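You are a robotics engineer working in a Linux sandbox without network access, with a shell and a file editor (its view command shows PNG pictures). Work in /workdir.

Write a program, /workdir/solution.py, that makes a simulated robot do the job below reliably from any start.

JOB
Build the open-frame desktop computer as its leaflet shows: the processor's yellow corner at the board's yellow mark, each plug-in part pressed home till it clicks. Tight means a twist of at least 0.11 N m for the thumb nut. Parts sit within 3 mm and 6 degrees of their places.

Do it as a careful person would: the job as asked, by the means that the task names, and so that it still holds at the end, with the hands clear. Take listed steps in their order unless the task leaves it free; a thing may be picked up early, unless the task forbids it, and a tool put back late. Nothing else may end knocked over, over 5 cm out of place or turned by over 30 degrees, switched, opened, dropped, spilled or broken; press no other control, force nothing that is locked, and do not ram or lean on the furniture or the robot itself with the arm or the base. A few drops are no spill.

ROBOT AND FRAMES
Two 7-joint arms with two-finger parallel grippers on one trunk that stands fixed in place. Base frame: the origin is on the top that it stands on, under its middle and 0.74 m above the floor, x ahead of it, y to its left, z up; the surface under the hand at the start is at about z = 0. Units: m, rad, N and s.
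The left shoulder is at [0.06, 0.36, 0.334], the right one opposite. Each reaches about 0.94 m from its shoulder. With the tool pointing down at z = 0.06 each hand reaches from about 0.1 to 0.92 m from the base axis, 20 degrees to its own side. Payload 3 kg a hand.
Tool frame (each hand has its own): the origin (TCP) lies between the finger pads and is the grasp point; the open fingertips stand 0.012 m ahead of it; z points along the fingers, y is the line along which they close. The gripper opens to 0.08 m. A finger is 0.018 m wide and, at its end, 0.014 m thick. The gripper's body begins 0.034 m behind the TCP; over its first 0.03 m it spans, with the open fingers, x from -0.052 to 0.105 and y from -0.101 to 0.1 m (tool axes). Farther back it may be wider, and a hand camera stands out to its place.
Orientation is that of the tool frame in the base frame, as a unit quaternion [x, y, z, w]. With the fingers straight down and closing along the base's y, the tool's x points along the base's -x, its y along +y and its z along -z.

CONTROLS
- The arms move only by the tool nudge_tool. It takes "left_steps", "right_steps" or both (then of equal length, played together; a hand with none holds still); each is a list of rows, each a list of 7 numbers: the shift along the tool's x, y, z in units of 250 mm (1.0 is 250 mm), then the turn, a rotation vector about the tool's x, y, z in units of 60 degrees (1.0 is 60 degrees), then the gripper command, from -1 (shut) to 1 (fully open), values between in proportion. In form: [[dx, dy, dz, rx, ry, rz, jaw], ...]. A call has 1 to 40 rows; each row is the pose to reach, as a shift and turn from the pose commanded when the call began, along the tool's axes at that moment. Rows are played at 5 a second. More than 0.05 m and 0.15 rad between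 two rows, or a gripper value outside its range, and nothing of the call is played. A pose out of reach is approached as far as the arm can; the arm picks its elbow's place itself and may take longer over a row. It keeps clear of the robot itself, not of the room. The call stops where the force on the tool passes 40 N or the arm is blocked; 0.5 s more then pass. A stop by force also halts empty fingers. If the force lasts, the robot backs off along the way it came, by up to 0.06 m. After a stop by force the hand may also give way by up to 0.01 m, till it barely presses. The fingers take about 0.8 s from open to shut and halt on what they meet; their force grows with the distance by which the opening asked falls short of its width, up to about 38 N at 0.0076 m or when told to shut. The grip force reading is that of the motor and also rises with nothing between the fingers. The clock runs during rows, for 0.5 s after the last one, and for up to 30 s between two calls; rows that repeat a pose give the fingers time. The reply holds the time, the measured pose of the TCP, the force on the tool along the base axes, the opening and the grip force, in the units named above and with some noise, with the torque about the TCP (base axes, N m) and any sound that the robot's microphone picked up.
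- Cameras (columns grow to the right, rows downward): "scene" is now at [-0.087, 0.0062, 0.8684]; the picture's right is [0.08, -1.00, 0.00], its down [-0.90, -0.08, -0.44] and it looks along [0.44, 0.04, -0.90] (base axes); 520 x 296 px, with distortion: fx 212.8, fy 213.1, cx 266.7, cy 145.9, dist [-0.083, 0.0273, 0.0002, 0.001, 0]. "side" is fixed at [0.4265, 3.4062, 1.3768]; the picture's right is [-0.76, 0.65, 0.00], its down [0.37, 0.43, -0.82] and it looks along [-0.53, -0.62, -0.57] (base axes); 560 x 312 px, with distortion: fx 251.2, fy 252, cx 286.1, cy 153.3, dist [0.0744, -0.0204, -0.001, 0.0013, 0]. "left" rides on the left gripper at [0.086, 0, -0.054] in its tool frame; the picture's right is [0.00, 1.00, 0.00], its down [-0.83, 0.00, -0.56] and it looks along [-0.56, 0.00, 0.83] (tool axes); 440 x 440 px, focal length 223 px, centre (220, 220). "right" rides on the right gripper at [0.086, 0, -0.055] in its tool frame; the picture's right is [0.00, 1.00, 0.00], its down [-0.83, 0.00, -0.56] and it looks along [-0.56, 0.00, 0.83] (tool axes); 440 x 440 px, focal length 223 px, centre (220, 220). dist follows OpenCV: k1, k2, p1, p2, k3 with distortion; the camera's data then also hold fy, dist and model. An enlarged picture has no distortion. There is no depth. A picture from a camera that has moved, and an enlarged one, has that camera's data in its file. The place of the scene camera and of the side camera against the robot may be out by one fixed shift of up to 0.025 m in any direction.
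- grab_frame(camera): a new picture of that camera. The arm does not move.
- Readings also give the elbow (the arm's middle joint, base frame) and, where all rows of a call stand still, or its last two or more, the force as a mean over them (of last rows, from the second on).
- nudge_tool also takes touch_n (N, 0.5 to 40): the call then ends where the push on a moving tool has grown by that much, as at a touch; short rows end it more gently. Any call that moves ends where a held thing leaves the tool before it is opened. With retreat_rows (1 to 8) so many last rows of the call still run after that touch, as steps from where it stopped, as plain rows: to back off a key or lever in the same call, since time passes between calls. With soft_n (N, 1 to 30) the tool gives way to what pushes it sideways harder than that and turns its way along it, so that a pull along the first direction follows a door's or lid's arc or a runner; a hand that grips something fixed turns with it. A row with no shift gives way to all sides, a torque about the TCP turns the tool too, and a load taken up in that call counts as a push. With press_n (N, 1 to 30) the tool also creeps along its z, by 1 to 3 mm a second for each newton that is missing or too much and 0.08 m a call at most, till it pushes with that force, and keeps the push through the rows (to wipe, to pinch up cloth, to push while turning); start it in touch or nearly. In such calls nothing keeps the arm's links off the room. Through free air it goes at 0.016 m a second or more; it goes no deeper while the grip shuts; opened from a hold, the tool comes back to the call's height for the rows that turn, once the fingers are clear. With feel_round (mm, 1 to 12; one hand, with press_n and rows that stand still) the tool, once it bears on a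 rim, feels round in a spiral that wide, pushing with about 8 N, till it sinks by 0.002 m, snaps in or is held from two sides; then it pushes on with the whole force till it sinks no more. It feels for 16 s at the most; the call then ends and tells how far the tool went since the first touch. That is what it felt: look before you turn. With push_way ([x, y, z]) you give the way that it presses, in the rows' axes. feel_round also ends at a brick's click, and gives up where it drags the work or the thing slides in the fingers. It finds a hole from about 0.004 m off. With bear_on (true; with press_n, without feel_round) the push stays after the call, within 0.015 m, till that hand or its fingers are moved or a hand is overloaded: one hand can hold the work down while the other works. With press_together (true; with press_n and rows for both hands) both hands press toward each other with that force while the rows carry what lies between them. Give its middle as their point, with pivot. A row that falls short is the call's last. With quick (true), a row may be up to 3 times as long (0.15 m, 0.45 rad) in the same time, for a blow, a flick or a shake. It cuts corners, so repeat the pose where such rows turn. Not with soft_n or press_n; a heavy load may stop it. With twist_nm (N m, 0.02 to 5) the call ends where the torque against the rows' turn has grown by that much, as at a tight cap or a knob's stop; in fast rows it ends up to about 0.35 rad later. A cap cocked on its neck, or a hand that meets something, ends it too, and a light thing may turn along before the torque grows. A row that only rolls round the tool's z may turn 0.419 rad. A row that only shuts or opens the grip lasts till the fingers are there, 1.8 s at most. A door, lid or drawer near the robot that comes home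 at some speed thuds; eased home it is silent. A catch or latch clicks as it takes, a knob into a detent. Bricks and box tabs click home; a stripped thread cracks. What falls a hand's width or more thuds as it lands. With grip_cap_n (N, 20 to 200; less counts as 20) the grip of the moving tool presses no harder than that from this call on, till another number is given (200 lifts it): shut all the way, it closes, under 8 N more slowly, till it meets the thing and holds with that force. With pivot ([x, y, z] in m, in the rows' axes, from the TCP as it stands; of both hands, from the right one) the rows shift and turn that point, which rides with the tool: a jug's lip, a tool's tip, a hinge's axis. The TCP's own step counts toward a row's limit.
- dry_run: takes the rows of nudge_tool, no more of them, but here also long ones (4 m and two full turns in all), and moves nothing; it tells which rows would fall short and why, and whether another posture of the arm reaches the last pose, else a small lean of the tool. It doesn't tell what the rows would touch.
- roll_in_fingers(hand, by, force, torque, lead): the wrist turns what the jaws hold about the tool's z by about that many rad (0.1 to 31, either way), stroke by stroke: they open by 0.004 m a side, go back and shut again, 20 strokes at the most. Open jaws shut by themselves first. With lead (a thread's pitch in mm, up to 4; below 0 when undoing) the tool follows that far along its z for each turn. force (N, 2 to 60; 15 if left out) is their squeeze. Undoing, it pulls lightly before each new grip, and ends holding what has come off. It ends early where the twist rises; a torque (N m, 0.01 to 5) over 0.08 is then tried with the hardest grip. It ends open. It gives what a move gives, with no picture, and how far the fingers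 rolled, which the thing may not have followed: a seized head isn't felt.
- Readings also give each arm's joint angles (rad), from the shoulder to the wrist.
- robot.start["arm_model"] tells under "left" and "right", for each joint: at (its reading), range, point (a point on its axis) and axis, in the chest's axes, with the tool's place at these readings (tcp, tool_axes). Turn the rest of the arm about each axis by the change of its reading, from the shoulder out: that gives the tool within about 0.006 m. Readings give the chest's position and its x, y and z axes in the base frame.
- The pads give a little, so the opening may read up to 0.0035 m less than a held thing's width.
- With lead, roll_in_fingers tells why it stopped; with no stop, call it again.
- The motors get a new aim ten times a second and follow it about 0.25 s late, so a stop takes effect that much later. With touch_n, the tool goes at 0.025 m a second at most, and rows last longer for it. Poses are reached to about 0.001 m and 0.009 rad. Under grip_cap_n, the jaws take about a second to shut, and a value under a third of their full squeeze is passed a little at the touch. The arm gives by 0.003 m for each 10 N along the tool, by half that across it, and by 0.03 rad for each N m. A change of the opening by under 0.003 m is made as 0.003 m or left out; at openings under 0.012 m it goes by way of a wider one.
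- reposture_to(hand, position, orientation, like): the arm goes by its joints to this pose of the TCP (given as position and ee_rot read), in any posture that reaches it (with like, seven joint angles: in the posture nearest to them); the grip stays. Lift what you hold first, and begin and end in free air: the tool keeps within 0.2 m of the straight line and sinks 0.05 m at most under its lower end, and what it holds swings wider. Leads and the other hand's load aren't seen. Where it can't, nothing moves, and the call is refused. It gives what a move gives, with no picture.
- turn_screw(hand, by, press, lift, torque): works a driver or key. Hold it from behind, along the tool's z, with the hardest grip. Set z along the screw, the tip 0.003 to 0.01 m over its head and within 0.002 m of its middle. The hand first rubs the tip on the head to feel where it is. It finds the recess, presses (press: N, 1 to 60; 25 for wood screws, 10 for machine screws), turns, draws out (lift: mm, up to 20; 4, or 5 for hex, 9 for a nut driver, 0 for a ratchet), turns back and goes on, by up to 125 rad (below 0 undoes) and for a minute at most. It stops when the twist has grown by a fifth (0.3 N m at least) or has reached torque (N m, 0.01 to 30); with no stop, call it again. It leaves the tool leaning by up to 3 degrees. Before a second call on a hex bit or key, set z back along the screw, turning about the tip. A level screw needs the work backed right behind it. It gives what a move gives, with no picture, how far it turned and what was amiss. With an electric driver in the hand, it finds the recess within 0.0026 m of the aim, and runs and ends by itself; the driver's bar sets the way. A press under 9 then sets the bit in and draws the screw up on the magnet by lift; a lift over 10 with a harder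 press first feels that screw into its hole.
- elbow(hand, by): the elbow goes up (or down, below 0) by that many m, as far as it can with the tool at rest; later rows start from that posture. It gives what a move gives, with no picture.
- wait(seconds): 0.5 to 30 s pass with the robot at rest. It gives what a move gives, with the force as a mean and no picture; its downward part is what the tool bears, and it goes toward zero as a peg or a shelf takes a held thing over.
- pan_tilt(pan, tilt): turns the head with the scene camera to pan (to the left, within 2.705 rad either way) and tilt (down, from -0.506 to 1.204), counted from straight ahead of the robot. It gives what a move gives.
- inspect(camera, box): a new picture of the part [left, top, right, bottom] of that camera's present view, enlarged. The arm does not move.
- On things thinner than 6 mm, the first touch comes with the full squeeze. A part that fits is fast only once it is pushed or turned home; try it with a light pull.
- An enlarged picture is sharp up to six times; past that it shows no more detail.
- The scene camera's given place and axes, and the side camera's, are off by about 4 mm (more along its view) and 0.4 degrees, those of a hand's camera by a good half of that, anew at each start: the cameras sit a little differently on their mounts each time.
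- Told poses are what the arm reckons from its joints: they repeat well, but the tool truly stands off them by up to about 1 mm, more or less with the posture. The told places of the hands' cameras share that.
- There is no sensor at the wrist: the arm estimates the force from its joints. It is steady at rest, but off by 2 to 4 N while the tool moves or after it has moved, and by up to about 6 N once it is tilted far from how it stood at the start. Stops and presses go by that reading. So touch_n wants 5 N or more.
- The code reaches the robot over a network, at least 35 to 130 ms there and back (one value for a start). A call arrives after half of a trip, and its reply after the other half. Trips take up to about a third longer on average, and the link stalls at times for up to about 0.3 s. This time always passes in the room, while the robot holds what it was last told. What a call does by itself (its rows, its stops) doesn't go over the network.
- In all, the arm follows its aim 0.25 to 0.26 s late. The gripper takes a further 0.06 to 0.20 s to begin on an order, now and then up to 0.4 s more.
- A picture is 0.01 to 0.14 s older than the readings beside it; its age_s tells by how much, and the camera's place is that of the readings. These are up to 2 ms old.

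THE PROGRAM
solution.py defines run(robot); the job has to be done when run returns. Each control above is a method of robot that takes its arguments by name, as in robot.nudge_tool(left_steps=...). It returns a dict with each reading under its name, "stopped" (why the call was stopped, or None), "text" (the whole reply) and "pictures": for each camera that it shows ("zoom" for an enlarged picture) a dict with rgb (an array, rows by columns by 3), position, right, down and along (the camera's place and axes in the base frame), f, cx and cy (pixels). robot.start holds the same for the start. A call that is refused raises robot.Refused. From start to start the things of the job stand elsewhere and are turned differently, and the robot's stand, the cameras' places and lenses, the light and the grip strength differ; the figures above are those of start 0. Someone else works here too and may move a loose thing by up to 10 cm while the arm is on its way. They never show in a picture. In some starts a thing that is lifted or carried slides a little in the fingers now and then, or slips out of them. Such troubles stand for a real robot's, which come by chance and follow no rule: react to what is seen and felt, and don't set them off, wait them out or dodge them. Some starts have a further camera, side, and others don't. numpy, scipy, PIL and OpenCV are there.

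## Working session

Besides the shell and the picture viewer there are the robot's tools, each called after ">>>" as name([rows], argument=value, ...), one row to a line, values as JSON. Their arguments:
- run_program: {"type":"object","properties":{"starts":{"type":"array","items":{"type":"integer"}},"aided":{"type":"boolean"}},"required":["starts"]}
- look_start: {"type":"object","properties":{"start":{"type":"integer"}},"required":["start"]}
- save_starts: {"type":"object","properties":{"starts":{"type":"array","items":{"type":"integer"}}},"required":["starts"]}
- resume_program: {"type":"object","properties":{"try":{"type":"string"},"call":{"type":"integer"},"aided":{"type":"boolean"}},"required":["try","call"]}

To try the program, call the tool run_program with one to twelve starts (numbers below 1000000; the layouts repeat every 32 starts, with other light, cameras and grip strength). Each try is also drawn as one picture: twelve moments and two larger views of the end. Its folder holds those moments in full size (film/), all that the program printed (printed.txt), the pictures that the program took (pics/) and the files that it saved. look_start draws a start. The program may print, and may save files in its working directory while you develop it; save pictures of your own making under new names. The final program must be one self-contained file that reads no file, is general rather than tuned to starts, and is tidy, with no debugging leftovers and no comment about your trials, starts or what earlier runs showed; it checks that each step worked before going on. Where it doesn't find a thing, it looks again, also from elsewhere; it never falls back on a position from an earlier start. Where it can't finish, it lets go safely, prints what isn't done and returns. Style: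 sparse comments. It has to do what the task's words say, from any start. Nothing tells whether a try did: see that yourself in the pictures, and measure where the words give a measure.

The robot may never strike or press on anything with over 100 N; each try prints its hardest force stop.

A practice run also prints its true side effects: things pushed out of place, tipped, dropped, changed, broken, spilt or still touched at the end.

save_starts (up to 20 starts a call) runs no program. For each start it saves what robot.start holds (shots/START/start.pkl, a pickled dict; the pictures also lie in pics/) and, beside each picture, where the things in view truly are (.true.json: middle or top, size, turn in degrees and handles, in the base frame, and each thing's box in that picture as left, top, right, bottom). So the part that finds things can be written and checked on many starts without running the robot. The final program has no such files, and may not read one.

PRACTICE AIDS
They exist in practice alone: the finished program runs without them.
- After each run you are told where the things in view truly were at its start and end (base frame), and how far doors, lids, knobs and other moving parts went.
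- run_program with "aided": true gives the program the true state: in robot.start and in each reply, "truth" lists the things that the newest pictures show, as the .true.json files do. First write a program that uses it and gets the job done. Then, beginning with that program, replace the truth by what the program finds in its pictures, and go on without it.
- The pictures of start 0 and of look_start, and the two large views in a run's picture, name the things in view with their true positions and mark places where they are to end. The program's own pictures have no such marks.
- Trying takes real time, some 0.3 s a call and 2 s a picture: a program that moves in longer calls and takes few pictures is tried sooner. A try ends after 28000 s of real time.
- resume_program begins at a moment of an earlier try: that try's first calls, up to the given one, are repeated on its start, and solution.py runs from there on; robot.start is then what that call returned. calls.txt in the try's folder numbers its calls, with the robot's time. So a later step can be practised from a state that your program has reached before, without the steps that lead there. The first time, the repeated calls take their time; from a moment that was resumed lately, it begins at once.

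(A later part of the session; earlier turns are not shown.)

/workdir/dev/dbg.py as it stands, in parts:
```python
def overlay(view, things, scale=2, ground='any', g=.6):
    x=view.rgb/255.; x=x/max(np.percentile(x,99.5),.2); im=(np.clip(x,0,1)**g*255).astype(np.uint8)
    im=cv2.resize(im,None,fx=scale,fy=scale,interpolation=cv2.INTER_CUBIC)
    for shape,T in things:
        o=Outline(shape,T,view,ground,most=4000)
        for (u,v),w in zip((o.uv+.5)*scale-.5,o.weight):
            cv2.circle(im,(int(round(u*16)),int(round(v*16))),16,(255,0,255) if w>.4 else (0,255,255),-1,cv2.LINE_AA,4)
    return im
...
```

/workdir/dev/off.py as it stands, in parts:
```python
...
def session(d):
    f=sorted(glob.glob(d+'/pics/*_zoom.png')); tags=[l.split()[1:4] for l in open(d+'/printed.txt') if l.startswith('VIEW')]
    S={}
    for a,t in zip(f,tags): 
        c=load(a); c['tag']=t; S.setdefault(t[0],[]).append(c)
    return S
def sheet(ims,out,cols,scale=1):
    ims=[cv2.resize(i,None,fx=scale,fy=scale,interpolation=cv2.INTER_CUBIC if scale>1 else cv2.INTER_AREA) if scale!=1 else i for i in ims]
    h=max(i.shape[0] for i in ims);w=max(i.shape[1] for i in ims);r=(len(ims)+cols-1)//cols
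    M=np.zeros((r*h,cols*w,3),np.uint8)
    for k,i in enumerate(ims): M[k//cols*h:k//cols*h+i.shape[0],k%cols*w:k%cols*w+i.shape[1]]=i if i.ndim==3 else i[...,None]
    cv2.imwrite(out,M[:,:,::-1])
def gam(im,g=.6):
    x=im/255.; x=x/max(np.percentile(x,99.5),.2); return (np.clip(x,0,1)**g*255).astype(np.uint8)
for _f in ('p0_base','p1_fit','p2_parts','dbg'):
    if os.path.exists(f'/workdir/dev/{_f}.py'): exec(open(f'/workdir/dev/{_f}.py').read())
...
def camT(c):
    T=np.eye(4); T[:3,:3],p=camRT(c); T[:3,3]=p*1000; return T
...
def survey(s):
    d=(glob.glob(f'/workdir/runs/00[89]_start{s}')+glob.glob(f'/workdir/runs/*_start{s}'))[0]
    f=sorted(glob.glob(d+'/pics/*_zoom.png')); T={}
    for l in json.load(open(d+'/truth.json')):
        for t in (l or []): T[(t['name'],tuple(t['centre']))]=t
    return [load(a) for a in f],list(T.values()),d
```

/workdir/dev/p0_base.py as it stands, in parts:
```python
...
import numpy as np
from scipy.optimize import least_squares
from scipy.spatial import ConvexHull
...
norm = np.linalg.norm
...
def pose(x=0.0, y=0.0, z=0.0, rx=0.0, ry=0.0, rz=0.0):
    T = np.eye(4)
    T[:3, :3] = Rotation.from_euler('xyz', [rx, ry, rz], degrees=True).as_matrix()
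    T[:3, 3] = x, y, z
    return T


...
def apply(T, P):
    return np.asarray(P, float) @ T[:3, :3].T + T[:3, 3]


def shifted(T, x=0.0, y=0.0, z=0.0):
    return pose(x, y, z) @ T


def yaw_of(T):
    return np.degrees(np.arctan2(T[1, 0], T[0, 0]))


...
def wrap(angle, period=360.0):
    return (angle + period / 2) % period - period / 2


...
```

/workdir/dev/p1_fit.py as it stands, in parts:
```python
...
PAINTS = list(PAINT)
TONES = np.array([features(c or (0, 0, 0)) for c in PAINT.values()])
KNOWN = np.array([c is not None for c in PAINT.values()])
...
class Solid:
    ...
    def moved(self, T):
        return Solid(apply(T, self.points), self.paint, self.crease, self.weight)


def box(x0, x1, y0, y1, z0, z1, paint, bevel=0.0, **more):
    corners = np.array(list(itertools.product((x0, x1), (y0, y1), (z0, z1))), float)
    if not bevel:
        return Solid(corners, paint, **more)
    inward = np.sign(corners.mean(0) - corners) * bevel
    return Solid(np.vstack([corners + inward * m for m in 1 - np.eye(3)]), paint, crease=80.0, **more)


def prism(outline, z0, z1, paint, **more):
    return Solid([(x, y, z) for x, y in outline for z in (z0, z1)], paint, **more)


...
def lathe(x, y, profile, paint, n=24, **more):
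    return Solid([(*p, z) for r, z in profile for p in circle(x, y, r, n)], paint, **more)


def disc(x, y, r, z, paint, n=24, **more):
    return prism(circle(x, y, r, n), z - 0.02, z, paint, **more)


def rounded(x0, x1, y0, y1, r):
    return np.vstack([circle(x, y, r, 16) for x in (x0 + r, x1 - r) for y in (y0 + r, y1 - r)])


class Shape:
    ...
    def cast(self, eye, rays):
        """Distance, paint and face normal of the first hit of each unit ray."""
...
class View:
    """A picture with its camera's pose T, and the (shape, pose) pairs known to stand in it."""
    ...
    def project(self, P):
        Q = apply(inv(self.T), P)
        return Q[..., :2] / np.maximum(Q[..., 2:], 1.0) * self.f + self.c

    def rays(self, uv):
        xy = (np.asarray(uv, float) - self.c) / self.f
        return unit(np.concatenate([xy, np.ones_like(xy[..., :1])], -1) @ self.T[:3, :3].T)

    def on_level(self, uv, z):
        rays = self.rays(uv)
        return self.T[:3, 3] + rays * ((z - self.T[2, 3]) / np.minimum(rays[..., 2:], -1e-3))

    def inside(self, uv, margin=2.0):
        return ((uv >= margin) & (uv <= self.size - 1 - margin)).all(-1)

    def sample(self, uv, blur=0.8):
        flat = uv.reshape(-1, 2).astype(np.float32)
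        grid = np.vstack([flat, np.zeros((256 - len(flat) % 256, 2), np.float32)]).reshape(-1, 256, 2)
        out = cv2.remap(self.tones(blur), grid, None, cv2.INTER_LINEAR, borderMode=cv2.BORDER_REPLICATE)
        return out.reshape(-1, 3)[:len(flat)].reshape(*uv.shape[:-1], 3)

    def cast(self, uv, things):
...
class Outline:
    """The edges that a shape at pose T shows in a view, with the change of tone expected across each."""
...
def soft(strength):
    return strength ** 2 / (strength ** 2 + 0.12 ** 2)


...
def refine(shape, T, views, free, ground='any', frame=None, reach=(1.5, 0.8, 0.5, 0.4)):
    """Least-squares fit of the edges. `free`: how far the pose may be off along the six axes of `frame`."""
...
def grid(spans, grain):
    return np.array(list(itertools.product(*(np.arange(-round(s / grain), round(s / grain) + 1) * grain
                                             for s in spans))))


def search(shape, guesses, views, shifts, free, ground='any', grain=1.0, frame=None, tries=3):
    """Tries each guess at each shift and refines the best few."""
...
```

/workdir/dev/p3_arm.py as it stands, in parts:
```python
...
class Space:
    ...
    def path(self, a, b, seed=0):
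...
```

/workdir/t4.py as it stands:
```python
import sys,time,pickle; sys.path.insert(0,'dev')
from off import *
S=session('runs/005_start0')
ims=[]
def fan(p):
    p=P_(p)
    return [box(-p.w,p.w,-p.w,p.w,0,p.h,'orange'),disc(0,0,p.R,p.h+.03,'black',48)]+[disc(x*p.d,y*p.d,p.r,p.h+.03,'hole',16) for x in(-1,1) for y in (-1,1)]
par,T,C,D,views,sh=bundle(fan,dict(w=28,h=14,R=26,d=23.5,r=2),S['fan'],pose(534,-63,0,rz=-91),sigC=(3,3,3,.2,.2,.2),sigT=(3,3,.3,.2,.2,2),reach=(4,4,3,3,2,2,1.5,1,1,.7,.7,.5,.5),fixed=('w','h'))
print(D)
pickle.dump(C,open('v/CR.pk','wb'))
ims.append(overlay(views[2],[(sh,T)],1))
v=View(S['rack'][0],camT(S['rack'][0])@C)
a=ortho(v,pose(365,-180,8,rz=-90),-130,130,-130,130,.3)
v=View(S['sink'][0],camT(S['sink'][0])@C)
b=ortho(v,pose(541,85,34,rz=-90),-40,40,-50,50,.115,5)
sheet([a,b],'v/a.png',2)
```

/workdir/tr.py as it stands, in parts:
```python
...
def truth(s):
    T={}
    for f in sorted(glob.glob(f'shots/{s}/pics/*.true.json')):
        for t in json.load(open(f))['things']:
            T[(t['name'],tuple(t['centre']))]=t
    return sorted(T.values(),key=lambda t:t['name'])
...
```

View /workdir/v/c.png

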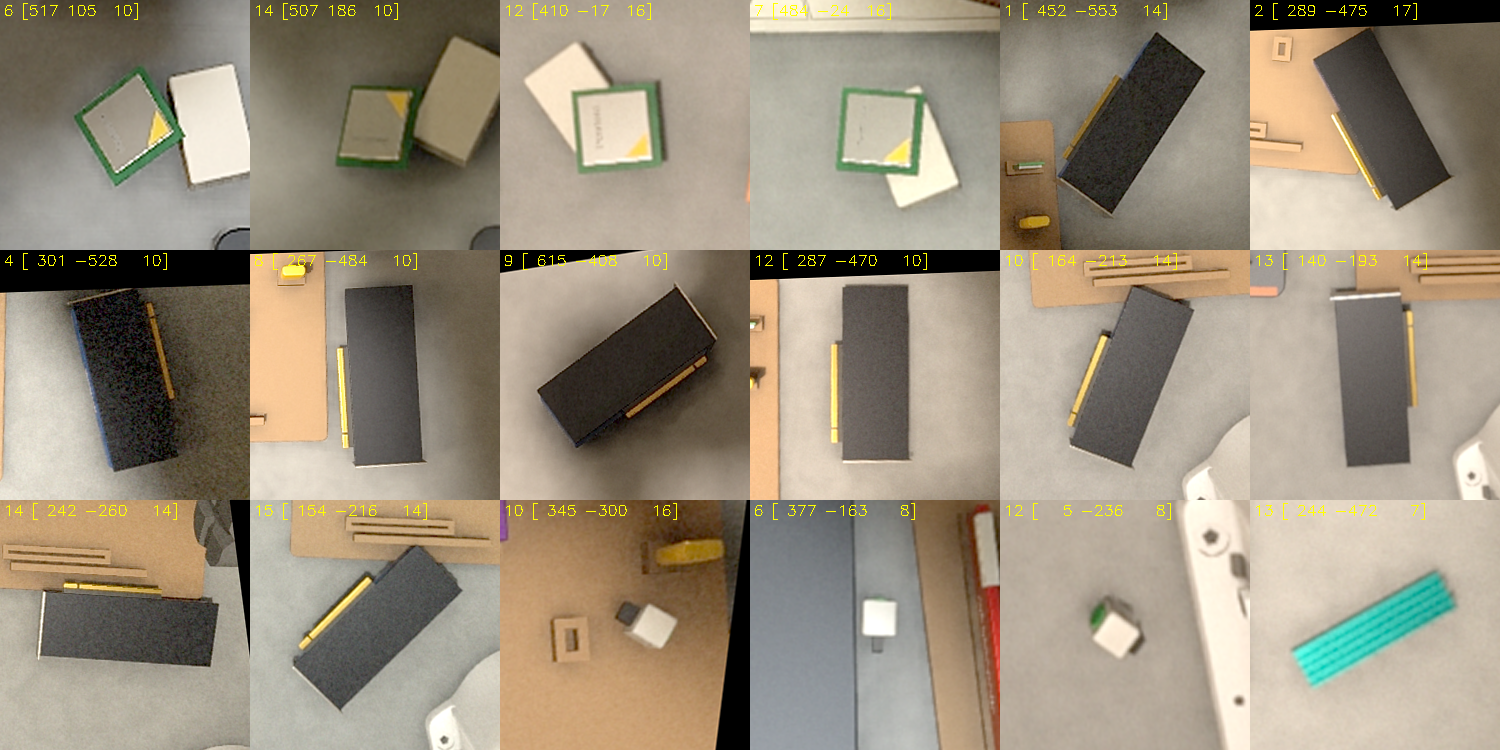

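```bash
cd /workdir && grep -n "def \|return\|lathe\|box(" t4.py | head -20; python t4.py; python t3.py; python t5.py
```

```text
5:def fan(p):
7:    return [box(-p.w,p.w,-p.w,p.w,0,p.h,'orange'),disc(0,0,p.R,p.h+.03,'black',48)]+[disc(x*p.d,y*p.d,p.r,p.h+.03,'hole',16) for x in(-1,1) for y in (-1,1)]
R=25.79 d=23.47 r=1.84
T [533.53, -63.62, 0.04, -0.09, -0.05, -90.8] C [ 1.67  0.23 -1.73 -0.09 -0.03 -0.04] score 0.81
[[-0.196 -0.06   0.296  0.004 -0.028  0.018]
 [ 0.199  0.022  0.069 -0.03   0.015 -0.003]
 [ 0.091 -0.228 -0.019  0.044 -0.001  0.024]
 [ 0.094  0.054  0.259  0.022  0.013 -0.02 ]
 [-0.159  0.216 -0.637 -0.053 -0.003 -0.025]]
w=107.69 rr=11.58? h=9.22? sw=101.26? s0=-106.57 s1=-98.36 r=76.59 ox=-0.28 oy=-0.28 sr=2.17 top=35.11? tl=1.44? tr=1.87
T [362.25, 78.12, 1.11, -0.18, -0.14, -91.39] C [-2.07 -2.24  1.68  0.   -0.04  0.04] score 0.87
w=20.13 t=1.41 l=16.56 h=4.47 a=15.02 s=11.85
T [529.55, 297.99, 0.04, -0.05, 0.17, 91.75] C [-2.07 -2.24  1.68  0.   -0.04  0.04] score 0.80
r=5.98 h=13.80 i=3.13
T [514.84, 215.67, 0.12, -0.06, 0.01, -0.0] C [-2.07 -2.24  1.68  0.   -0.04  0.04] score 0.82
r=7.93 h=9.09 i=2.59
T [331.18, 219.11, 0.14, -0.01, -0.04, 0.0] C [-2.07 -2.24  1.68  0.   -0.04  0.04] score 0.84
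rr=6.06 h=5.74 btu=2.58 btv=5.30 gu=42.49? gv=1.18 ma=3.02 mb=65.89 m0=14.24 mt=41.74 la=3.56 l0=29.65 l1=62.21 lz=35.04 Px=-5.02 Py=60.07 Pa=4.42 Pb=24.56 P0=18.37 Pt=47.62 Ux=85.11 Uy=25.15 Ua=8.71 Ub=3.84 U0=17.66? Ut=50.68? Wx=85.07 Wy=73.76 Wa=10.29 Wb=0.81 Wt=39.15? Sa=9.05 Sb=3.74 S0=14.36? St=36.24? m1x=-87.82 m1y=35.04 m1a=6.44 m1b=68.15? m1h=14.38? m2x=-49.92 m2y=35.03 m2a=6.61 m2b=67.98? m2h=14.81? pwx=-5.04 pwy=60.09 pwa=8.83 pwb=29.32 pwh=16.70? wlx=84.45? wly=74.69? wla=15.39? wlb=5.95? wlh=7.47? usbx=85.22 usby=25.10 usba=11.41 usbb=7.54 usbh=16.32? btx=34.92 bty=-12.01 bta=8.05? btb=10.35? bth=14.50? gx=-19.91 gy=-85.07 ga=47.55? gb=6.69 gh=16.00? grx=0.21? gry=-97.28 gra=59.55? grb=3.38 grh=18.07?
T [360.39, -180.27, 0.36, -0.12, -0.09, -89.95] C [ 0.83 -0.99 -1.05 -0.16  0.12 -0.21] score 0.74
[0.216 0.222 0.308 0.05  0.033 0.045]
t=0.72 w=28.01 b=8.33? h=33.78? pitch=3.04 ew=7.60 el=42.31 e0=4.69? e1=7.50? hy=36.44 hr=2.79 d=23.44 pr=1.52 top=39.44?
T [540.68, 84.75, 0.15, -0.14, -0.08, -89.93] C [ 0.83 -0.99 -1.05 -0.16  0.12 -0.21] score 0.70
a=39.59 b=9.89 t=1.96 a2=39.54 b2=9.90 m=9.51 h=12.38 f=0.90 pitch=4.51
T [515.67, -189.38, -0.26, -0.28, 0.01, -74.16] C [ 0.83 -0.99 -1.05 -0.16  0.12 -0.21] score 0.81
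```

```bash
cd /workdir && python - <<'E'
import sys,pickle; sys.path.insert(0,'dev')
from off import *
S=session('runs/005_start0'); print({k:len(v) for k,v in S.items()})
sheet([gam(S[k][i]['rgb'],.55) for k,i in (('fan',0),('fan',2),('nut',1),('nut',2),('spacer',1),('sink',4),('small',0),('small',2),('mem',1),('drive',2))],'v/c.png',5,.8)
E
```

```text
{'board': 11, 'frame': 7, 'cpu': 5, 'spacer': 3, 'nut': 3, 'sink': 5, 'fan': 5, 'drive': 6, 'rack': 8, 'mem': 4, 'small': 6, 'button': 4, 'gpu': 6}
```

View /workdir/v/c.png

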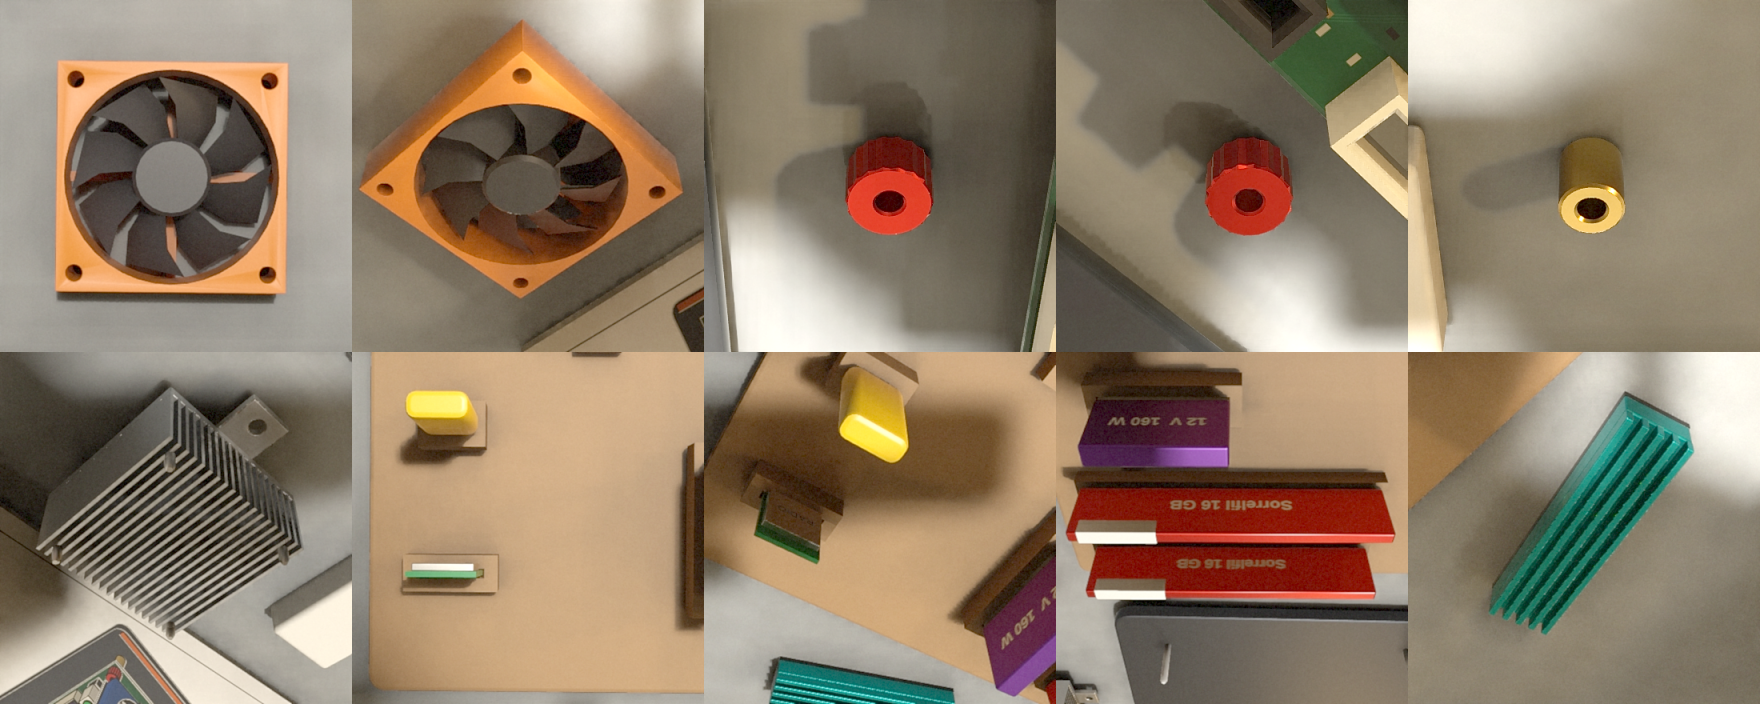

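```bash
cd /workdir
cat > dev/p2_parts.py <<'E'
# ---------------------------------------------------------------- the parts
# Each has its origin under its middle, with x to the right, y to the rear and z up as the leaflet draws it.

SIGNS = list(itertools.product((-1, 1), (-1, 1)))
UPRIGHT, UPSIDE_DOWN = [pose()], [pose(rx=180)]
ON_X, ON_Y = [pose(ry=90), pose(ry=-90)], [pose(rx=90), pose(rx=-90)]
STUDS = [(76 * x, 76 * y) for x, y in SIGNS]


class Part:
    """`body`: the box to grip; `turns`: its symmetry about z (0 if round); `rests`: how it may lie."""

    def __init__(self, name, solids, body=None, turns=1, rests=UPRIGHT, fallen=(), step=1.5):
        self.name, self.shape, self.turns = name, Shape(solids, step), turns
        self.body = None if body is None else np.reshape(body, (3, 2)).astype(float)
        self.rests, self.fallen = list(rests), list(fallen)
        self.radius = norm(self.shape.points - self.shape.middle, axis=1).max()


def block(x, y, a, b, z0, z1, paint, **more):
    return box(x - a, x + a, y - b, y + b, z0, z1, paint, **more)


def socket(x, y, a, b, top, wall, paint, foot=0.0):
    return [block(x, y, a, b, foot, top, paint), block(x, y, a - wall, b - wall, top, top + 0.02, 'mouth')]


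def corner_mark(x, y, z):
    return prism([(x, y), (x + 12, y), (x, y + 12)], z, z + 0.05, 'yellow')


def board_solids():
    solids = [block(0, 0, 85, 85, -3, 0, 'pcb'), box(-85, -60.3, -51.2, 56, -0.5, 30, 'steel', bevel=0.6),
              block(-14, -47, 43, 10.7, 0, 3, 'black'), block(-10, 12, 23.75, 23.75, 0, 3, 'black'),
              block(-10, 12, 17.1, 17.1, 0, 3.05, 'gold'), corner_mark(-41.35, -19.33, 0)]
    solids += [disc(x, y, 5.5, 0.03, 'gold') for x, y in STUDS]
    for row in [(-36, 73, 13.4, 3.7, 7, 1.6, 'black'), (4, 73, 9.15, 5.4, 12, 1.8, 'steel'),
                (35, 4, 3.5, 66, 7.4, 1.55, 'black'), (56, 4, 3.5, 66, 7.4, 1.55, 'black'),
                (77, 4, 6.5, 27, 12, 1.85, 'cream'), (76, -46, 5.35, 7.9, 9, 1.6, 'black'),
                (-11, -71, 45, 3.9, 11.5, 2.1, 'cream')]:
        solids += socket(*row)
    for a, b in SIGNS:
        solids += [block(-10 + 22.85 * a, 12 + 18.05 * b, 1.45, 6.25, 3, 5.9, 'steel'),
                   block(-10 + 18.05 * a, 12 + 22.85 * b, 6.25, 1.45, 3, 5.9, 'steel'),
                   block(-14 + 38.2 * a, -47 + 12.15 * b, 6.1, 0.85, 0, 7.3, 'black')]
    for a in (-1, 1):
        solids += [block(-14 + 43.05 * a, -47, 1.25, 13, 0, 7.3, 'black'),
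                   lathe(-10, 12 + 36.5 * a, [(1.8, 0), (1.8, 17), (0.8, 19)], 'gold', 12)]
    for y in range(-12, 44, 11):
        solids += [block(-52.4, y, 3.25, 3.25, 0, 6, 'frame'), lathe(-45, y, [(2.5, 0), (2.5, 5.7)], 'steel', 12)]
    return solids


def holder_solids():
    solids = [prism(rounded(-115, 115, -117.5, 117.5, 6), 0, 8, 'rack')]
    for x, y, a, b, top in [(-88, 35, 6.5, 68.5, 15), (-50, 35, 6.5, 68.5, 15), (-5, 60, 8.8, 29.3, 18),
                            (85, 73, 15.4, 6, 14), (85, 25, 11.4, 7.5, 18), (0, -97.3, 59.5, 3.4, 19.5)]:
        solids.append(block(x, y, a, b, 8, top, 'rack'))
    return solids + socket(35, -12, 8, 10.4, 15.5, 5.2, 'rack', 8) + socket(-20, -85, 47.5, 6.7, 17, 5.4, 'rack', 8)


LEAFLET = Part('leaflet', [block(0, 0, 210, 163, -2, 0, 'white').moved(pose(rx=54) @ pose(y=163))], step=6)
FRAME = Part('frame', [prism(rounded(-107.5, 107.5, -107.5, 107.5, 11), 0, 10, 'frame'),
                       box(-101, 101, -106.3, -98.2, 10, 10.2, 'stripe')]
             + [lathe(x, y, [(2.05, 10), (2.05, 35.5), (1.2, 38)], 'steel', 16) for x, y in STUDS], step=2)
HOLDER = Part('card holder', holder_solids(), step=2.5)
PAD = Part('processor block', [block(0, 0, 16, 26, 0, 14, 'white', bevel=0.6)], turns=2)
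BOARD = Part('main board', board_solids(), (-85, -60.3, -51.2, 56, 7, 30))
SPACER = Part('spacer', [lathe(0, 0, [(5.6, 0), (6, 0.4), (6, 13.6), (5.6, 14)], 'gold', 32, crease=50),
                         disc(0, 0, 3.1, 14.03, 'hole', 20), disc(0, 0, 3.1, -0.01, 'hole', 20)],
              (-6, 6, -6, 6, 0, 14), 0, fallen=ON_X[:1], step=0.7)
NUT = Part('thumb nut', [lathe(0, 0, [(7.95, 0), (7.95, 9.6)], 'red', 32),
                         disc(0, 0, 2.6, 9.63, 'mouth', 20), disc(0, 0, 2.6, -0.01, 'mouth', 20)],
           (-8, 8, -8, 8, 0, 9.6), 0, fallen=ON_X[:1], step=0.7)
DRIVE = Part('drive', [block(0, 0, 39.7, 9.95, 0, 2, 'black'), block(0, 0, 39.7, 9.95, 2, 9.5, 'teal')]
             + [block(0, 4.5 * k, 39.7, 0.92, 9.5, 12.5, 'teal') for k in range(-2, 3)],
             (-39.7, 39.7, -10, 10, 0, 12.5), 2, fallen=ON_Y[:1] + UPSIDE_DOWN)
PROCESSOR = Part('processor', [block(0, 0, 20, 20, 0, 1.4, 'pcb'), block(0, 0, 16.5, 16.5, 1.4, 4.5, 'steel', bevel=0.35),
                               corner_mark(-15, -15, 4.5)],
                 (-16.5, 16.5, -16.5, 16.5, 1.4, 4.5), fallen=UPSIDE_DOWN, step=1)
STICK = Part('boot stick', [block(0, 0, 6, 2.25, 0, 11, 'steel'), block(0, 0, 8.9, 3.95, 10.5, 42.3, 'yellow', bevel=1.2)],
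             (-9, 9, -4, 4, 11, 42), 2, (), ON_Y[:1], step=1)
WIRELESS = Part('wireless card', [block(0, 0, 10.4, 0.8, 0, 32, 'pcb'), box(-9, 9, -3.2, -0.8, 8, 29, 'steel')],
                (-10.4, 10.4, -3.2, 0.8, 8, 32), 1, (), ON_Y, step=1)
SINK = Part('heat sink', [block(3.04 * k, 0, 0.7, 28, 8, 34, 'steel', weight=1.0 if abs(k) == 9 else 0.4) for k in range(-9, 10)]
            + [block(0, 0, 28, 28, 4.7, 8, 'steel'), block(0, 0, 18, 18, 0, 4.7, 'steel', weight=0),
               block(0, 0, 7.55, 42.4, 4.7, 7.5, 'steel')]
            + [disc(0, y, 2.8, 7.53, 'mouth', 16) for y in (-36.5, 36.5)]
            + [lathe(23.5 * a, 23.5 * b, [(1.5, 34), (1.5, 39), (1, 40)], 'steel', 12) for a, b in SIGNS],
            (-28, 28, -28, 28, 8, 34), 2, fallen=ON_X[:1] + UPSIDE_DOWN)
FAN = Part('fan', [block(0, 0, 28, 28, 0, 14, 'orange'), disc(0, 0, 25.8, 14.03, 'black', 48)]
           + [disc(23.5 * a, 23.5 * b, 1.85, 14.03, 'hole', 12) for a, b in SIGNS],
           (-28, 28, -28, 28, 0, 14), 4, fallen=ON_X[:1])
MEMORY = Part('memory module', [block(0, 0, 0.7, 63, 0, 7, 'pcb'), block(0, 0, 3, 66.2, 6.5, 33.7, 'red', bevel=0.4),
                                box(-3.4, 3.4, 29.8, 62.3, 27, 34, 'white')],
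              (-3, 3, -66, 66, 7, 33.7), 1, (), ON_X)
POWER = Part('power module', [block(0, 0, 3.4, 24, 0, 11, 'black'), block(0, 0, 4.5, 24.8, 10.5, 40, 'purple', bevel=0.6)],
             (-4.5, 4.5, -25, 25, 11, 40), 2, (), ON_X[:1])
BUTTON = Part('power button', [block(0, 0, 2.45, 5, 0, 8, 'black'), block(0, 0, 7.9, 7.9, 7.9, 24, 'white', bevel=0.8),
                               lathe(0, 0, [(5.4, 24), (5.4, 25.5)], 'green')],
              (-8, 8, -8, 8, 8, 24), 2, ON_X[:1] + ON_Y[:1], UPRIGHT + UPSIDE_DOWN, step=0.8)
CARD = Part('graphics card', [box(-58, 92, -0.8, 1.8, 9, 66, 'black'), block(0, 0, 42, 0.8, 4.2, 9, 'black'),
                              box(-42, -31.1, -0.8, 0.8, 0, 4.2, 'gold'), box(-28.9, 42, -0.8, 0.8, 0, 4.2, 'gold'),
                              box(-54, 90, -17, -0.8, 11, 65.5, 'blue', bevel=0.8), box(-59.3, -58, -17, 1.8, 9, 70, 'steel')],
            (-54, 90, -17, 1.8, 9, 66), 1, ON_Y[:1], ON_Y[1:] + UPRIGHT + UPSIDE_DOWN)

IN_HOLDER = [(MEMORY, pose(-88, 35, 9)), (MEMORY, pose(-50, 35, 9)), (POWER, pose(-5, 60, 9)),
             (STICK, pose(85, 25, 9)), (WIRELESS, pose(85, 73, 9))]


E
cat > dev/p2_find.py <<'E'
# ---------------------------------------------------------------- finding parts in a picture

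TABLE = PAINTS.index('table')


def paint_distance(tones, paint):
    """Squared distance from a paint, which may look paler or stronger, and darker or brighter, than it is."""
    hue, grey = TONES[paint, 1:] - TONES[TABLE, 1:], tones[..., 1:] - TONES[TABLE, 1:]
    strong = norm(hue)
    share = np.clip(grey @ hue / (strong ** 2 + 1e-6), 0.5, 1.3)
    off = norm(grey - share[..., None] * hue, axis=-1) / (0.1 + 0.12 * strong)
    return np.minimum(9.0, off ** 2 + ((tones[..., 0] - TONES[paint, 0]) / (0.3 + 0.45 * min(strong, 1.0))) ** 2)


def likeness(tones, paint, under):
    """From -1 to 1: is this tone rather the paint, or what would be seen there without it?"""
    other = np.zeros(tones.shape[:-1])
    for p in np.unique(under):
        other = np.where(under == p, paint_distance(tones, p), other)
    return np.clip((np.minimum(other, 6.0) - paint_distance(tones, paint)) / 4, -1, 1)


class Sight:
    """A view with the light taken out, judged by the things known to be in it."""

    def __init__(self, view):
        self.view = view
        u, v = np.meshgrid(*(np.arange(2, n, 5.0) for n in view.size))
        uv = np.stack([u, v], -1)
        _, paint, _, which = view.cast(uv.reshape(-1, 2), view.others)
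        self.under = np.where(which < 0, TABLE, paint).reshape(u.shape)
        light = view.sample(uv, 1.5) - TONES[self.under]
        self.light = np.stack([median_filter(light[..., k], 27, mode='mirror') for k in range(3)], -1)

    def at(self, uv):
        j, i = np.moveaxis(np.clip(np.round((uv - 2) / 5).astype(int), 0, np.array(self.under.shape[::-1]) - 1), -1, 0)
        return self.view.sample(uv) - self.light[i, j], self.under[i, j]

    def painted(self, shape, T):
        """How well the faces of the shape at pose T show their paints."""
        corners = self.view.project(apply(T, shape.points))
        uv = np.random.default_rng(0).uniform(corners.min(0), corners.max(0), (900, 2))
        uv = uv[self.view.inside(uv)]
        _, paint, normal, which = self.view.cast(uv, [(shape, T)] + self.view.others)
        tones, under = self.at(uv)
        weight = (which == 0) * (0.3 + np.maximum(normal[:, 2], 0))
        total, count = 0.0, 1e-6
        for p in np.unique(paint[(which == 0) & TELLING[paint]]):
            w = weight * (paint == p)
            total += w @ likeness(tones, p, under) / np.sqrt(w.sum())
            count += np.sqrt(w.sum())
        return total / count


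class TopView:
    """A picture redrawn as a map of the bench, on which outlines are looked for."""
    LEVEL = 10.0

    def __init__(self, sight, grain, bounds):
        self.sight, self.grain, view = sight, grain, sight.view
        corners = view.on_level(np.array([(0, 0), (0, 1), (1, 0), (1, 1)]) * view.size, self.LEVEL)[:, :2]
        self.origin = np.maximum(corners.min(0), bounds[0])
        counts = np.maximum((np.minimum(corners.max(0), bounds[1]) - self.origin) // grain, 4).astype(int)
        x, y = np.meshgrid(*(np.arange(2 * n) * grain / 2 for n in counts), indexing='ij')
        uv = view.project(np.stack([x + self.origin[0], y + self.origin[1], 0 * x + self.LEVEL], -1))
        self.seen = view.inside(uv)[::2, ::2]
        self.tones, self.under = sight.at(uv[::2, ::2])
        dx, dy = np.gradient(cv2.GaussianBlur(view.sample(uv), (0, 0), 0.7), axis=(0, 1))
        steps = [soft(2 * norm(dx * np.cos(a) + dy * np.sin(a), axis=-1)) for a in np.arange(8, dtype=np.float32) * np.pi / 8]
        self.layers = {k: self.seen * cv2.dilate(steps[k] - 0.6 * steps[k - 4], np.ones((3, 3)))[::2, ::2] for k in range(8)}

    def layer(self, key):
        if key not in self.layers:
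            self.layers[key] = (self.seen * likeness(self.tones, PAINTS.index(key), self.under)).astype(np.float32)
        return self.layers[key]

    def matches(self, part, rest, most):
        """The best few poses of the part as it lies that way up, each with a score."""
        T, points, angles, paints, weights = stencil(part, rest)
        eye = self.sight.view.T[:3, 3]
        flat = points[:, :2] * ((eye[2] - self.LEVEL) / (eye[2] - points[:, 2:])) / self.grain
        pad = int(norm(flat, axis=1).max()) + 2
        layers = {key: np.pad(self.layer(key), pad) for key in [*range(8), *set(paints)]}
        span = 360 / max(1, part.turns) if abs(rest[2, 2]) > 0.9 else 360
        count = 1 if part.turns == 0 and abs(rest[2, 2]) > 0.9 else int(np.clip(pad * 2.6, 24, 90) * span / 360)
        (n, m), scores = self.seen.shape, []
        for yaw in np.arange(count) * span / count:
            keys = np.round((angles + yaw) / 22.5).astype(int) % 8
            total = np.zeros((n, m), np.float32)
            for (i, j), key, w in zip(np.round(flat @ pose(rz=yaw)[:2, :2].T).astype(int) + pad, [*keys, *paints], weights):
                total += w * layers[key][i:i + n, j:j + m]
            scores.append(total)
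        best, turn = np.max(scores, 0), np.argmax(scores, 0)
        tops = np.argwhere((best >= cv2.dilate(best, np.ones((7, 7)))) & self.seen)
        found = []
        for i, j in sorted(tops, key=lambda ij: -best[ij[0], ij[1]])[:most]:
            spot = np.r_[self.origin + self.grain * np.array([i, j]), self.LEVEL]
            spot = eye + (spot - eye) * (eye[2] - np.median(points[:, 2])) / (eye[2] - self.LEVEL)
            found.append((best[i, j], pose(spot[0], spot[1], rz=turn[i, j] * span / count) @ T))
        return found


def laid(part, rest):
    points = apply(rest, part.shape.points)
    low, high = points.min(0), points.max(0)
    return shifted(rest, -(low[0] + high[0]) / 2, -(low[1] + high[1]) / 2, -low[2])


def stencil(part, rest):
    """Edge points with their directions and face points with their paints, as seen from straight above."""
    T, rng = laid(part, rest), np.random.default_rng(1)
    f = 200 * 2000 / part.radius
    view = View(dict(rgb=np.zeros((440, 440, 3)), f=f, cx=220, cy=220), pose(0.1, 0.1, 2000, rx=180))
    outline = Outline(part.shape, T, view, 'table', 3000)
    edges = np.searchsorted(np.cumsum(outline.weight), (np.arange(56) + 0.5) / 56 * outline.weight.sum())
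    uv = rng.uniform(20, 420, (3000, 2))
    far, paint, _, which = view.cast(uv, [(part.shape, T)])
    faces, shares = [], []
    for p in np.unique(paint[(which == 0) & TELLING[paint]]):
        ids = np.flatnonzero((paint == p) & (which == 0))
        faces += list(ids[:round(0.4 * np.sqrt(len(ids)))])
    points = np.vstack([apply(T, outline.points[edges]), view.T[:3, 3] + view.rays(uv[faces]) * far[faces, None]])
    angles = np.degrees(np.arctan2(-outline.across[edges, 1], outline.across[edges, 0]))
    weights = np.r_[np.full(56, 1 / 56), np.full(len(faces), 0.5 / max(1, len(faces)))].astype(np.float32)
    return T, points, angles, [PAINTS[p] for p in paint[faces]], weights


E
python - <<'E'
import re
s=open('/workdir/dev/p0_base.py').read()
s=s.replace("from scipy.optimize","from scipy.ndimage import median_filter\nfrom scipy.optimize")
open('/workdir/dev/p0_base.py','w').write(s)
s=open('/workdir/dev/p1_fit.py').read()
s=s.replace("PALE = ","TELLING = KNOWN & np.array([p not in ('steel', 'hole') for p in PAINTS])\nPALE = ")
open('/workdir/dev/p1_fit.py','w').write(s)
s=open('/workdir/dev/off.py').read()
s=s.replace("'p2_parts','dbg'","'p2_parts','p2_find','dbg'")
open('/workdir/dev/off.py','w').write(s)
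E
cat > t9.py <<'E'
import sys,time,pickle; sys.path.insert(0,'dev')
from off import *
B=np.array([(-120,-760),(760,760.)])
def tr(T,n): return [t for t in T if t['name']==n]
for s in map(int,sys.argv[1:]):
    P,T,d=survey(s); t0=time.time()
    v=View(P[1],camT(P[1])); si=Sight(v); tv=TopView(si,5,B); out=[]
    for part,n in((FRAME,'open computer frame'),(BOARD,'main board'),(HOLDER,'card holder')):
        m=tv.matches(part,pose(),3); t=tr(T,n)
        out.append('%s %.2f/%.2f %s %s'%(part.name[:5],m[0][0],m[1][0],np.round(m[0][1][:2,3]-(1000*np.array(t[0]['centre'][:2]) if t else 0)),round(wrap(yaw_of(m[0][1])-(t[0]['yaw'] if t else 0)))))
    print(s,*out,'%.1f'%(time.time()-t0))
E
python t9.py 0 1 2 3 4 5 6 7 8 9 10 11 12 13 14 15
```

```text
0 frame 1.34/0.73 [-2. -7.] 1 main  1.05/0.56 [ 6. -6.] -1 card  1.32/1.05 [-4. -7.] -90 0.5
1 frame 1.22/0.55 [ 2. 10.] 2 main  1.00/0.50 [16. 14.] -3 card  0.92/0.75 [ 336. -367.] 94 0.4
2 frame 0.98/0.65 [ -2. -14.] 0 main  1.04/0.48 [11. -9.] -1 card  1.09/0.79 [ 365. -367.] -94 0.4
3 frame 1.29/0.70 [-21.  10.] 2 main  1.03/0.49 [-12.  15.] -2 card  1.24/1.08 [-27.   6.] -92 0.5
4 frame 1.12/0.81 [-16.  -4.] 0 main  0.99/0.39 [-8. -0.] 2 card  1.13/0.93 [-19.   3.] -89 0.4
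5 frame 1.22/0.55 [-2. 10.] 0 main  0.99/0.50 [ 6. 13.] 0 card  1.13/0.97 [ 366. -270.] -180 0.4
6 frame 0.99/0.65 [-13.   2.] -1 main  1.04/0.47 [-3.  6.] -1 card  1.11/0.96 [ 325. -304.] -82 0.4
7 frame 1.05/0.59 [-8. -9.] -1 main  1.02/0.48 [ -3. -10.] 2 card  0.92/0.87 [ 305. -361.] 90 0.4
8 frame 1.10/0.53 [ -6. -18.] 0 main  1.06/0.46 [  7. -14.] -1 card  1.17/1.04 [ 315. -343.] -180 0.4
9 frame 1.26/0.56 [ 11. -11.] 2 main  0.96/0.44 [21. -5.] 3 card  1.17/1.00 [ 359. -339.] -86 0.4
10 frame 1.10/0.56 [24. -5.] 0 main  1.04/0.49 [26.  2.] 2 card  1.09/0.90 [ 369. -243.] -86 0.4
11 frame 1.31/0.88 [9. 9.] -2 main  0.99/0.52 [13. 13.] -1 card  1.24/1.04 [ 8. 13.] -90 0.5
12 frame 1.15/0.81 [-5. 12.] -1 main  1.02/0.48 [ 2. 20.] -2 card  1.19/1.07 [-8. 13.] -90 0.5
13 frame 1.16/0.66 [-16. -12.] 1 main  0.98/0.49 [-9. -2.] -3 card  1.05/0.83 [ 303. -307.] -180 0.4
14 frame 1.40/1.07 [ 8. 11.] -1 main  1.03/0.57 [13. 22.] 1 card  1.25/1.03 [ 392. -208.] 176 0.4
15 frame 1.23/0.69 [-3.  3.] 2 main  1.05/0.45 [ 6. 10.] 1 card  1.23/1.04 [ 322. -257.] -94 0.4
```

```bash
cd /workdir && python - <<'E'
s=open('/workdir/dev/p2_parts.py').read()
s=s.rstrip('\n')+"""
STOCKED = Part('card holder', HOLDER.shape.solids + [s.moved(T) for part, T in IN_HOLDER for s in part.shape.solids], step=2.5)


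"""
open('/workdir/dev/p2_parts.py','w').write(s)
E
cat > t9.py <<'E'
import sys,time,pickle; sys.path.insert(0,'dev')
from off import *
B=np.array([(-120,-760),(760,760.)])
def tr(T,n): return [t for t in T if t['name']==n]
ims=[]; R={}
for s in map(int,sys.argv[1:]):
    P,T,d=survey(s); t0=time.time()
    v=View(P[1],camT(P[1])); si=Sight(v); tv=TopView(si,5,B); out=[]; got={}
    for part,n in((FRAME,'open computer frame'),(BOARD,'main board'),(STOCKED,'power module')):
        m=tv.matches(part,pose(),3); t=tr(T,n)
        fits=[refine(part.shape,m[0][1]@pose(rz=k),[v],(8,8,8,.1,.1,3),'table',reach=(6,4,3,2)) for k in (0,90,180,270)]
        sc=[f.score+.5*si.painted(part.shape,f.T) for f in fits]; f=fits[np.argmax(sc)]; got[part]=f.T
        X=f.T@(IN_HOLDER[2][1] if part is STOCKED else pose())
        out.append('%s %.2f/%.2f %d %s %s %s'%(part.name[:5],m[0][0],m[1][0],np.argmax(sc),np.round(sorted(sc)[::-1][:2],2),np.round(X[:2,3]-1000*np.array(t[0]['centre'][:2])),round(wrap(yaw_of(X)-t[0]['yaw']))))
    v0=View(P[0],camT(P[0]))
    f=search(LEAFLET.shape,[pose(540,0,0,rz=-90)],[v0],grid((160,260,0),6),(8,8,15,.5,.5,1),'any',6)
    print(s,*out,'L %.2f'%f.score,np.round(f.T[:3,3]),'%.1f'%(time.time()-t0))
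    R[s]=(f.T,got)
    if s<4: ims.append(overlay(v0,[(LEAFLET.shape,f.T)],1.2))
sheet(ims,'v/c.png',2); pickle.dump({s:(a,[g[p] for p in (FRAME,BOARD,STOCKED)]) for s,(a,g) in R.items()},open('v/coarse.pk','wb'))
E
python t9.py 0 1 2 3 4 5 6 7 8 9 10 11 12 13 14 15
```

```text
0 frame 1.34/0.73 0 [1.24 0.98] [ 2. -9.] 0 main  1.05/0.56 0 [0.91 0.41] [ 2. -8.] 0 card  1.21/0.80 0 [1.26 0.65] [ 1. -9.] 0 L 0.53 [531.  85.   1.] 1.2
1 frame 1.22/0.55 0 [1.   0.69] [8. 9.] 0 main  1.00/0.50 0 [0.91 0.42] [9. 9.] -1 card  0.84/0.54 0 [0.44 0.22] [10.  6.] 6 L 0.60 [562. -17. -12.] 1.0
2 frame 0.98/0.65 0 [0.81 0.57] [  5. -14.] 0 main  1.04/0.48 0 [0.96 0.43] [  6. -13.] 0 card  1.01/0.50 0 [1.11 0.54] [  8. -13.] 0 L 0.36 [ 378. -100.    0.] 1.1
3 frame 1.29/0.70 0 [1.15 0.9 ] [-18.  10.] 0 main  1.03/0.49 0 [0.92 0.47] [-19.   8.] 0 card  1.16/0.52 0 [1.23 0.61] [-19.   8.] 0 L 0.54 [483.  47.  -9.] 1.1
4 frame 1.12/0.81 0 [0.98 0.61] [-9. -2.] 0 main  0.99/0.39 0 [1.01 0.44] [-12.  -2.] 1 card  1.01/0.80 0 [1.07 0.42] [-9. -2.] 0 L 0.42 [566. -61.   4.] 1.1
5 frame 1.22/0.55 0 [1.07 0.68] [3. 9.] 0 main  0.99/0.50 0 [0.89 0.38] [ 0. 10.] 0 card  1.09/0.77 0 [1.02 0.37] [1. 9.] 0 L 0.58 [554.  49. -10.] 1.0
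6 frame 0.99/0.65 0 [0.94 0.54] [-11.   1.] 0 main  1.04/0.47 0 [0.98 0.47] [-12.   3.] 0 card  1.04/0.43 0 [1.09 0.48] [-12.   1.] 0 L 0.62 [543. -58.  -8.] 1.1
7 frame 1.05/0.59 0 [0.84 0.61] [ -6. -13.] 0 main  1.02/0.48 0 [0.93 0.44] [ -7. -13.] 1 card  0.81/0.71 3 [0.23 0.19] [-37. -87.] -90 L 0.59 [ 495. -121.   -9.] 1.0
8 frame 1.10/0.53 0 [0.9  0.71] [  2. -17.] 0 main  1.06/0.46 0 [0.9  0.41] [  3. -16.] 0 card  1.07/0.74 0 [1.08 0.52] [ -1. -17.] 0 L 0.54 [575. -78.   6.] 1.1
9 frame 1.26/0.56 0 [1.1  0.77] [ 14. -13.] -1 main  0.96/0.44 0 [0.9 0.4] [ 15. -12.] 0 card  1.12/0.83 0 [1.07 0.47] [ 12. -13.] 0 L 0.56 [566. -73. -11.] 1.0
10 frame 1.10/0.56 0 [0.94 0.57] [21. -3.] 1 main  1.04/0.49 0 [0.91 0.41] [19. -3.] 1 card  1.12/0.68 0 [0.96 0.35] [20. -3.] 0 L 0.55 [572.  37.  -5.] 0.9
11 frame 1.31/0.88 0 [1.13 0.95] [11. 11.] 0 main  0.99/0.52 0 [0.9  0.44] [ 7. 10.] 0 card  1.12/0.84 0 [1.17 0.63] [10. 12.] 0 L 0.49 [550. -24.   1.] 1.0
12 frame 1.15/0.81 0 [1.07 0.73] [-1. 15.] 0 main  1.02/0.48 0 [0.93 0.45] [-4. 15.] 0 card  1.12/0.75 0 [1.17 0.63] [-0. 16.] 0 L 0.42 [475.   6.   6.] 1.1
13 frame 1.16/0.66 0 [0.99 0.62] [-16. -10.] 0 main  0.98/0.49 0 [0.95 0.39] [-13.  -7.] 0 card  0.98/0.47 0 [0.99 0.27] [-20. -11.] 0 L 0.58 [488. -22.  -9.] 0.9
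14 frame 1.40/1.07 0 [1.21 0.94] [ 9. 14.] 0 main  1.03/0.57 0 [0.88 0.41] [13. 18.] 0 card  1.17/0.81 0 [1.16 0.6 ] [ 8. 12.] -1 L 0.53 [551.  49.  -1.] 1.1
15 frame 1.23/0.69 0 [1.17 0.94] [3. 6.] 0 main  1.05/0.45 0 [0.93 0.48] [1. 5.] 0 card  1.17/0.56 0 [1.18 0.61] [3. 6.] 0 L 0.51 [534.  64.   2.] 1.1
```

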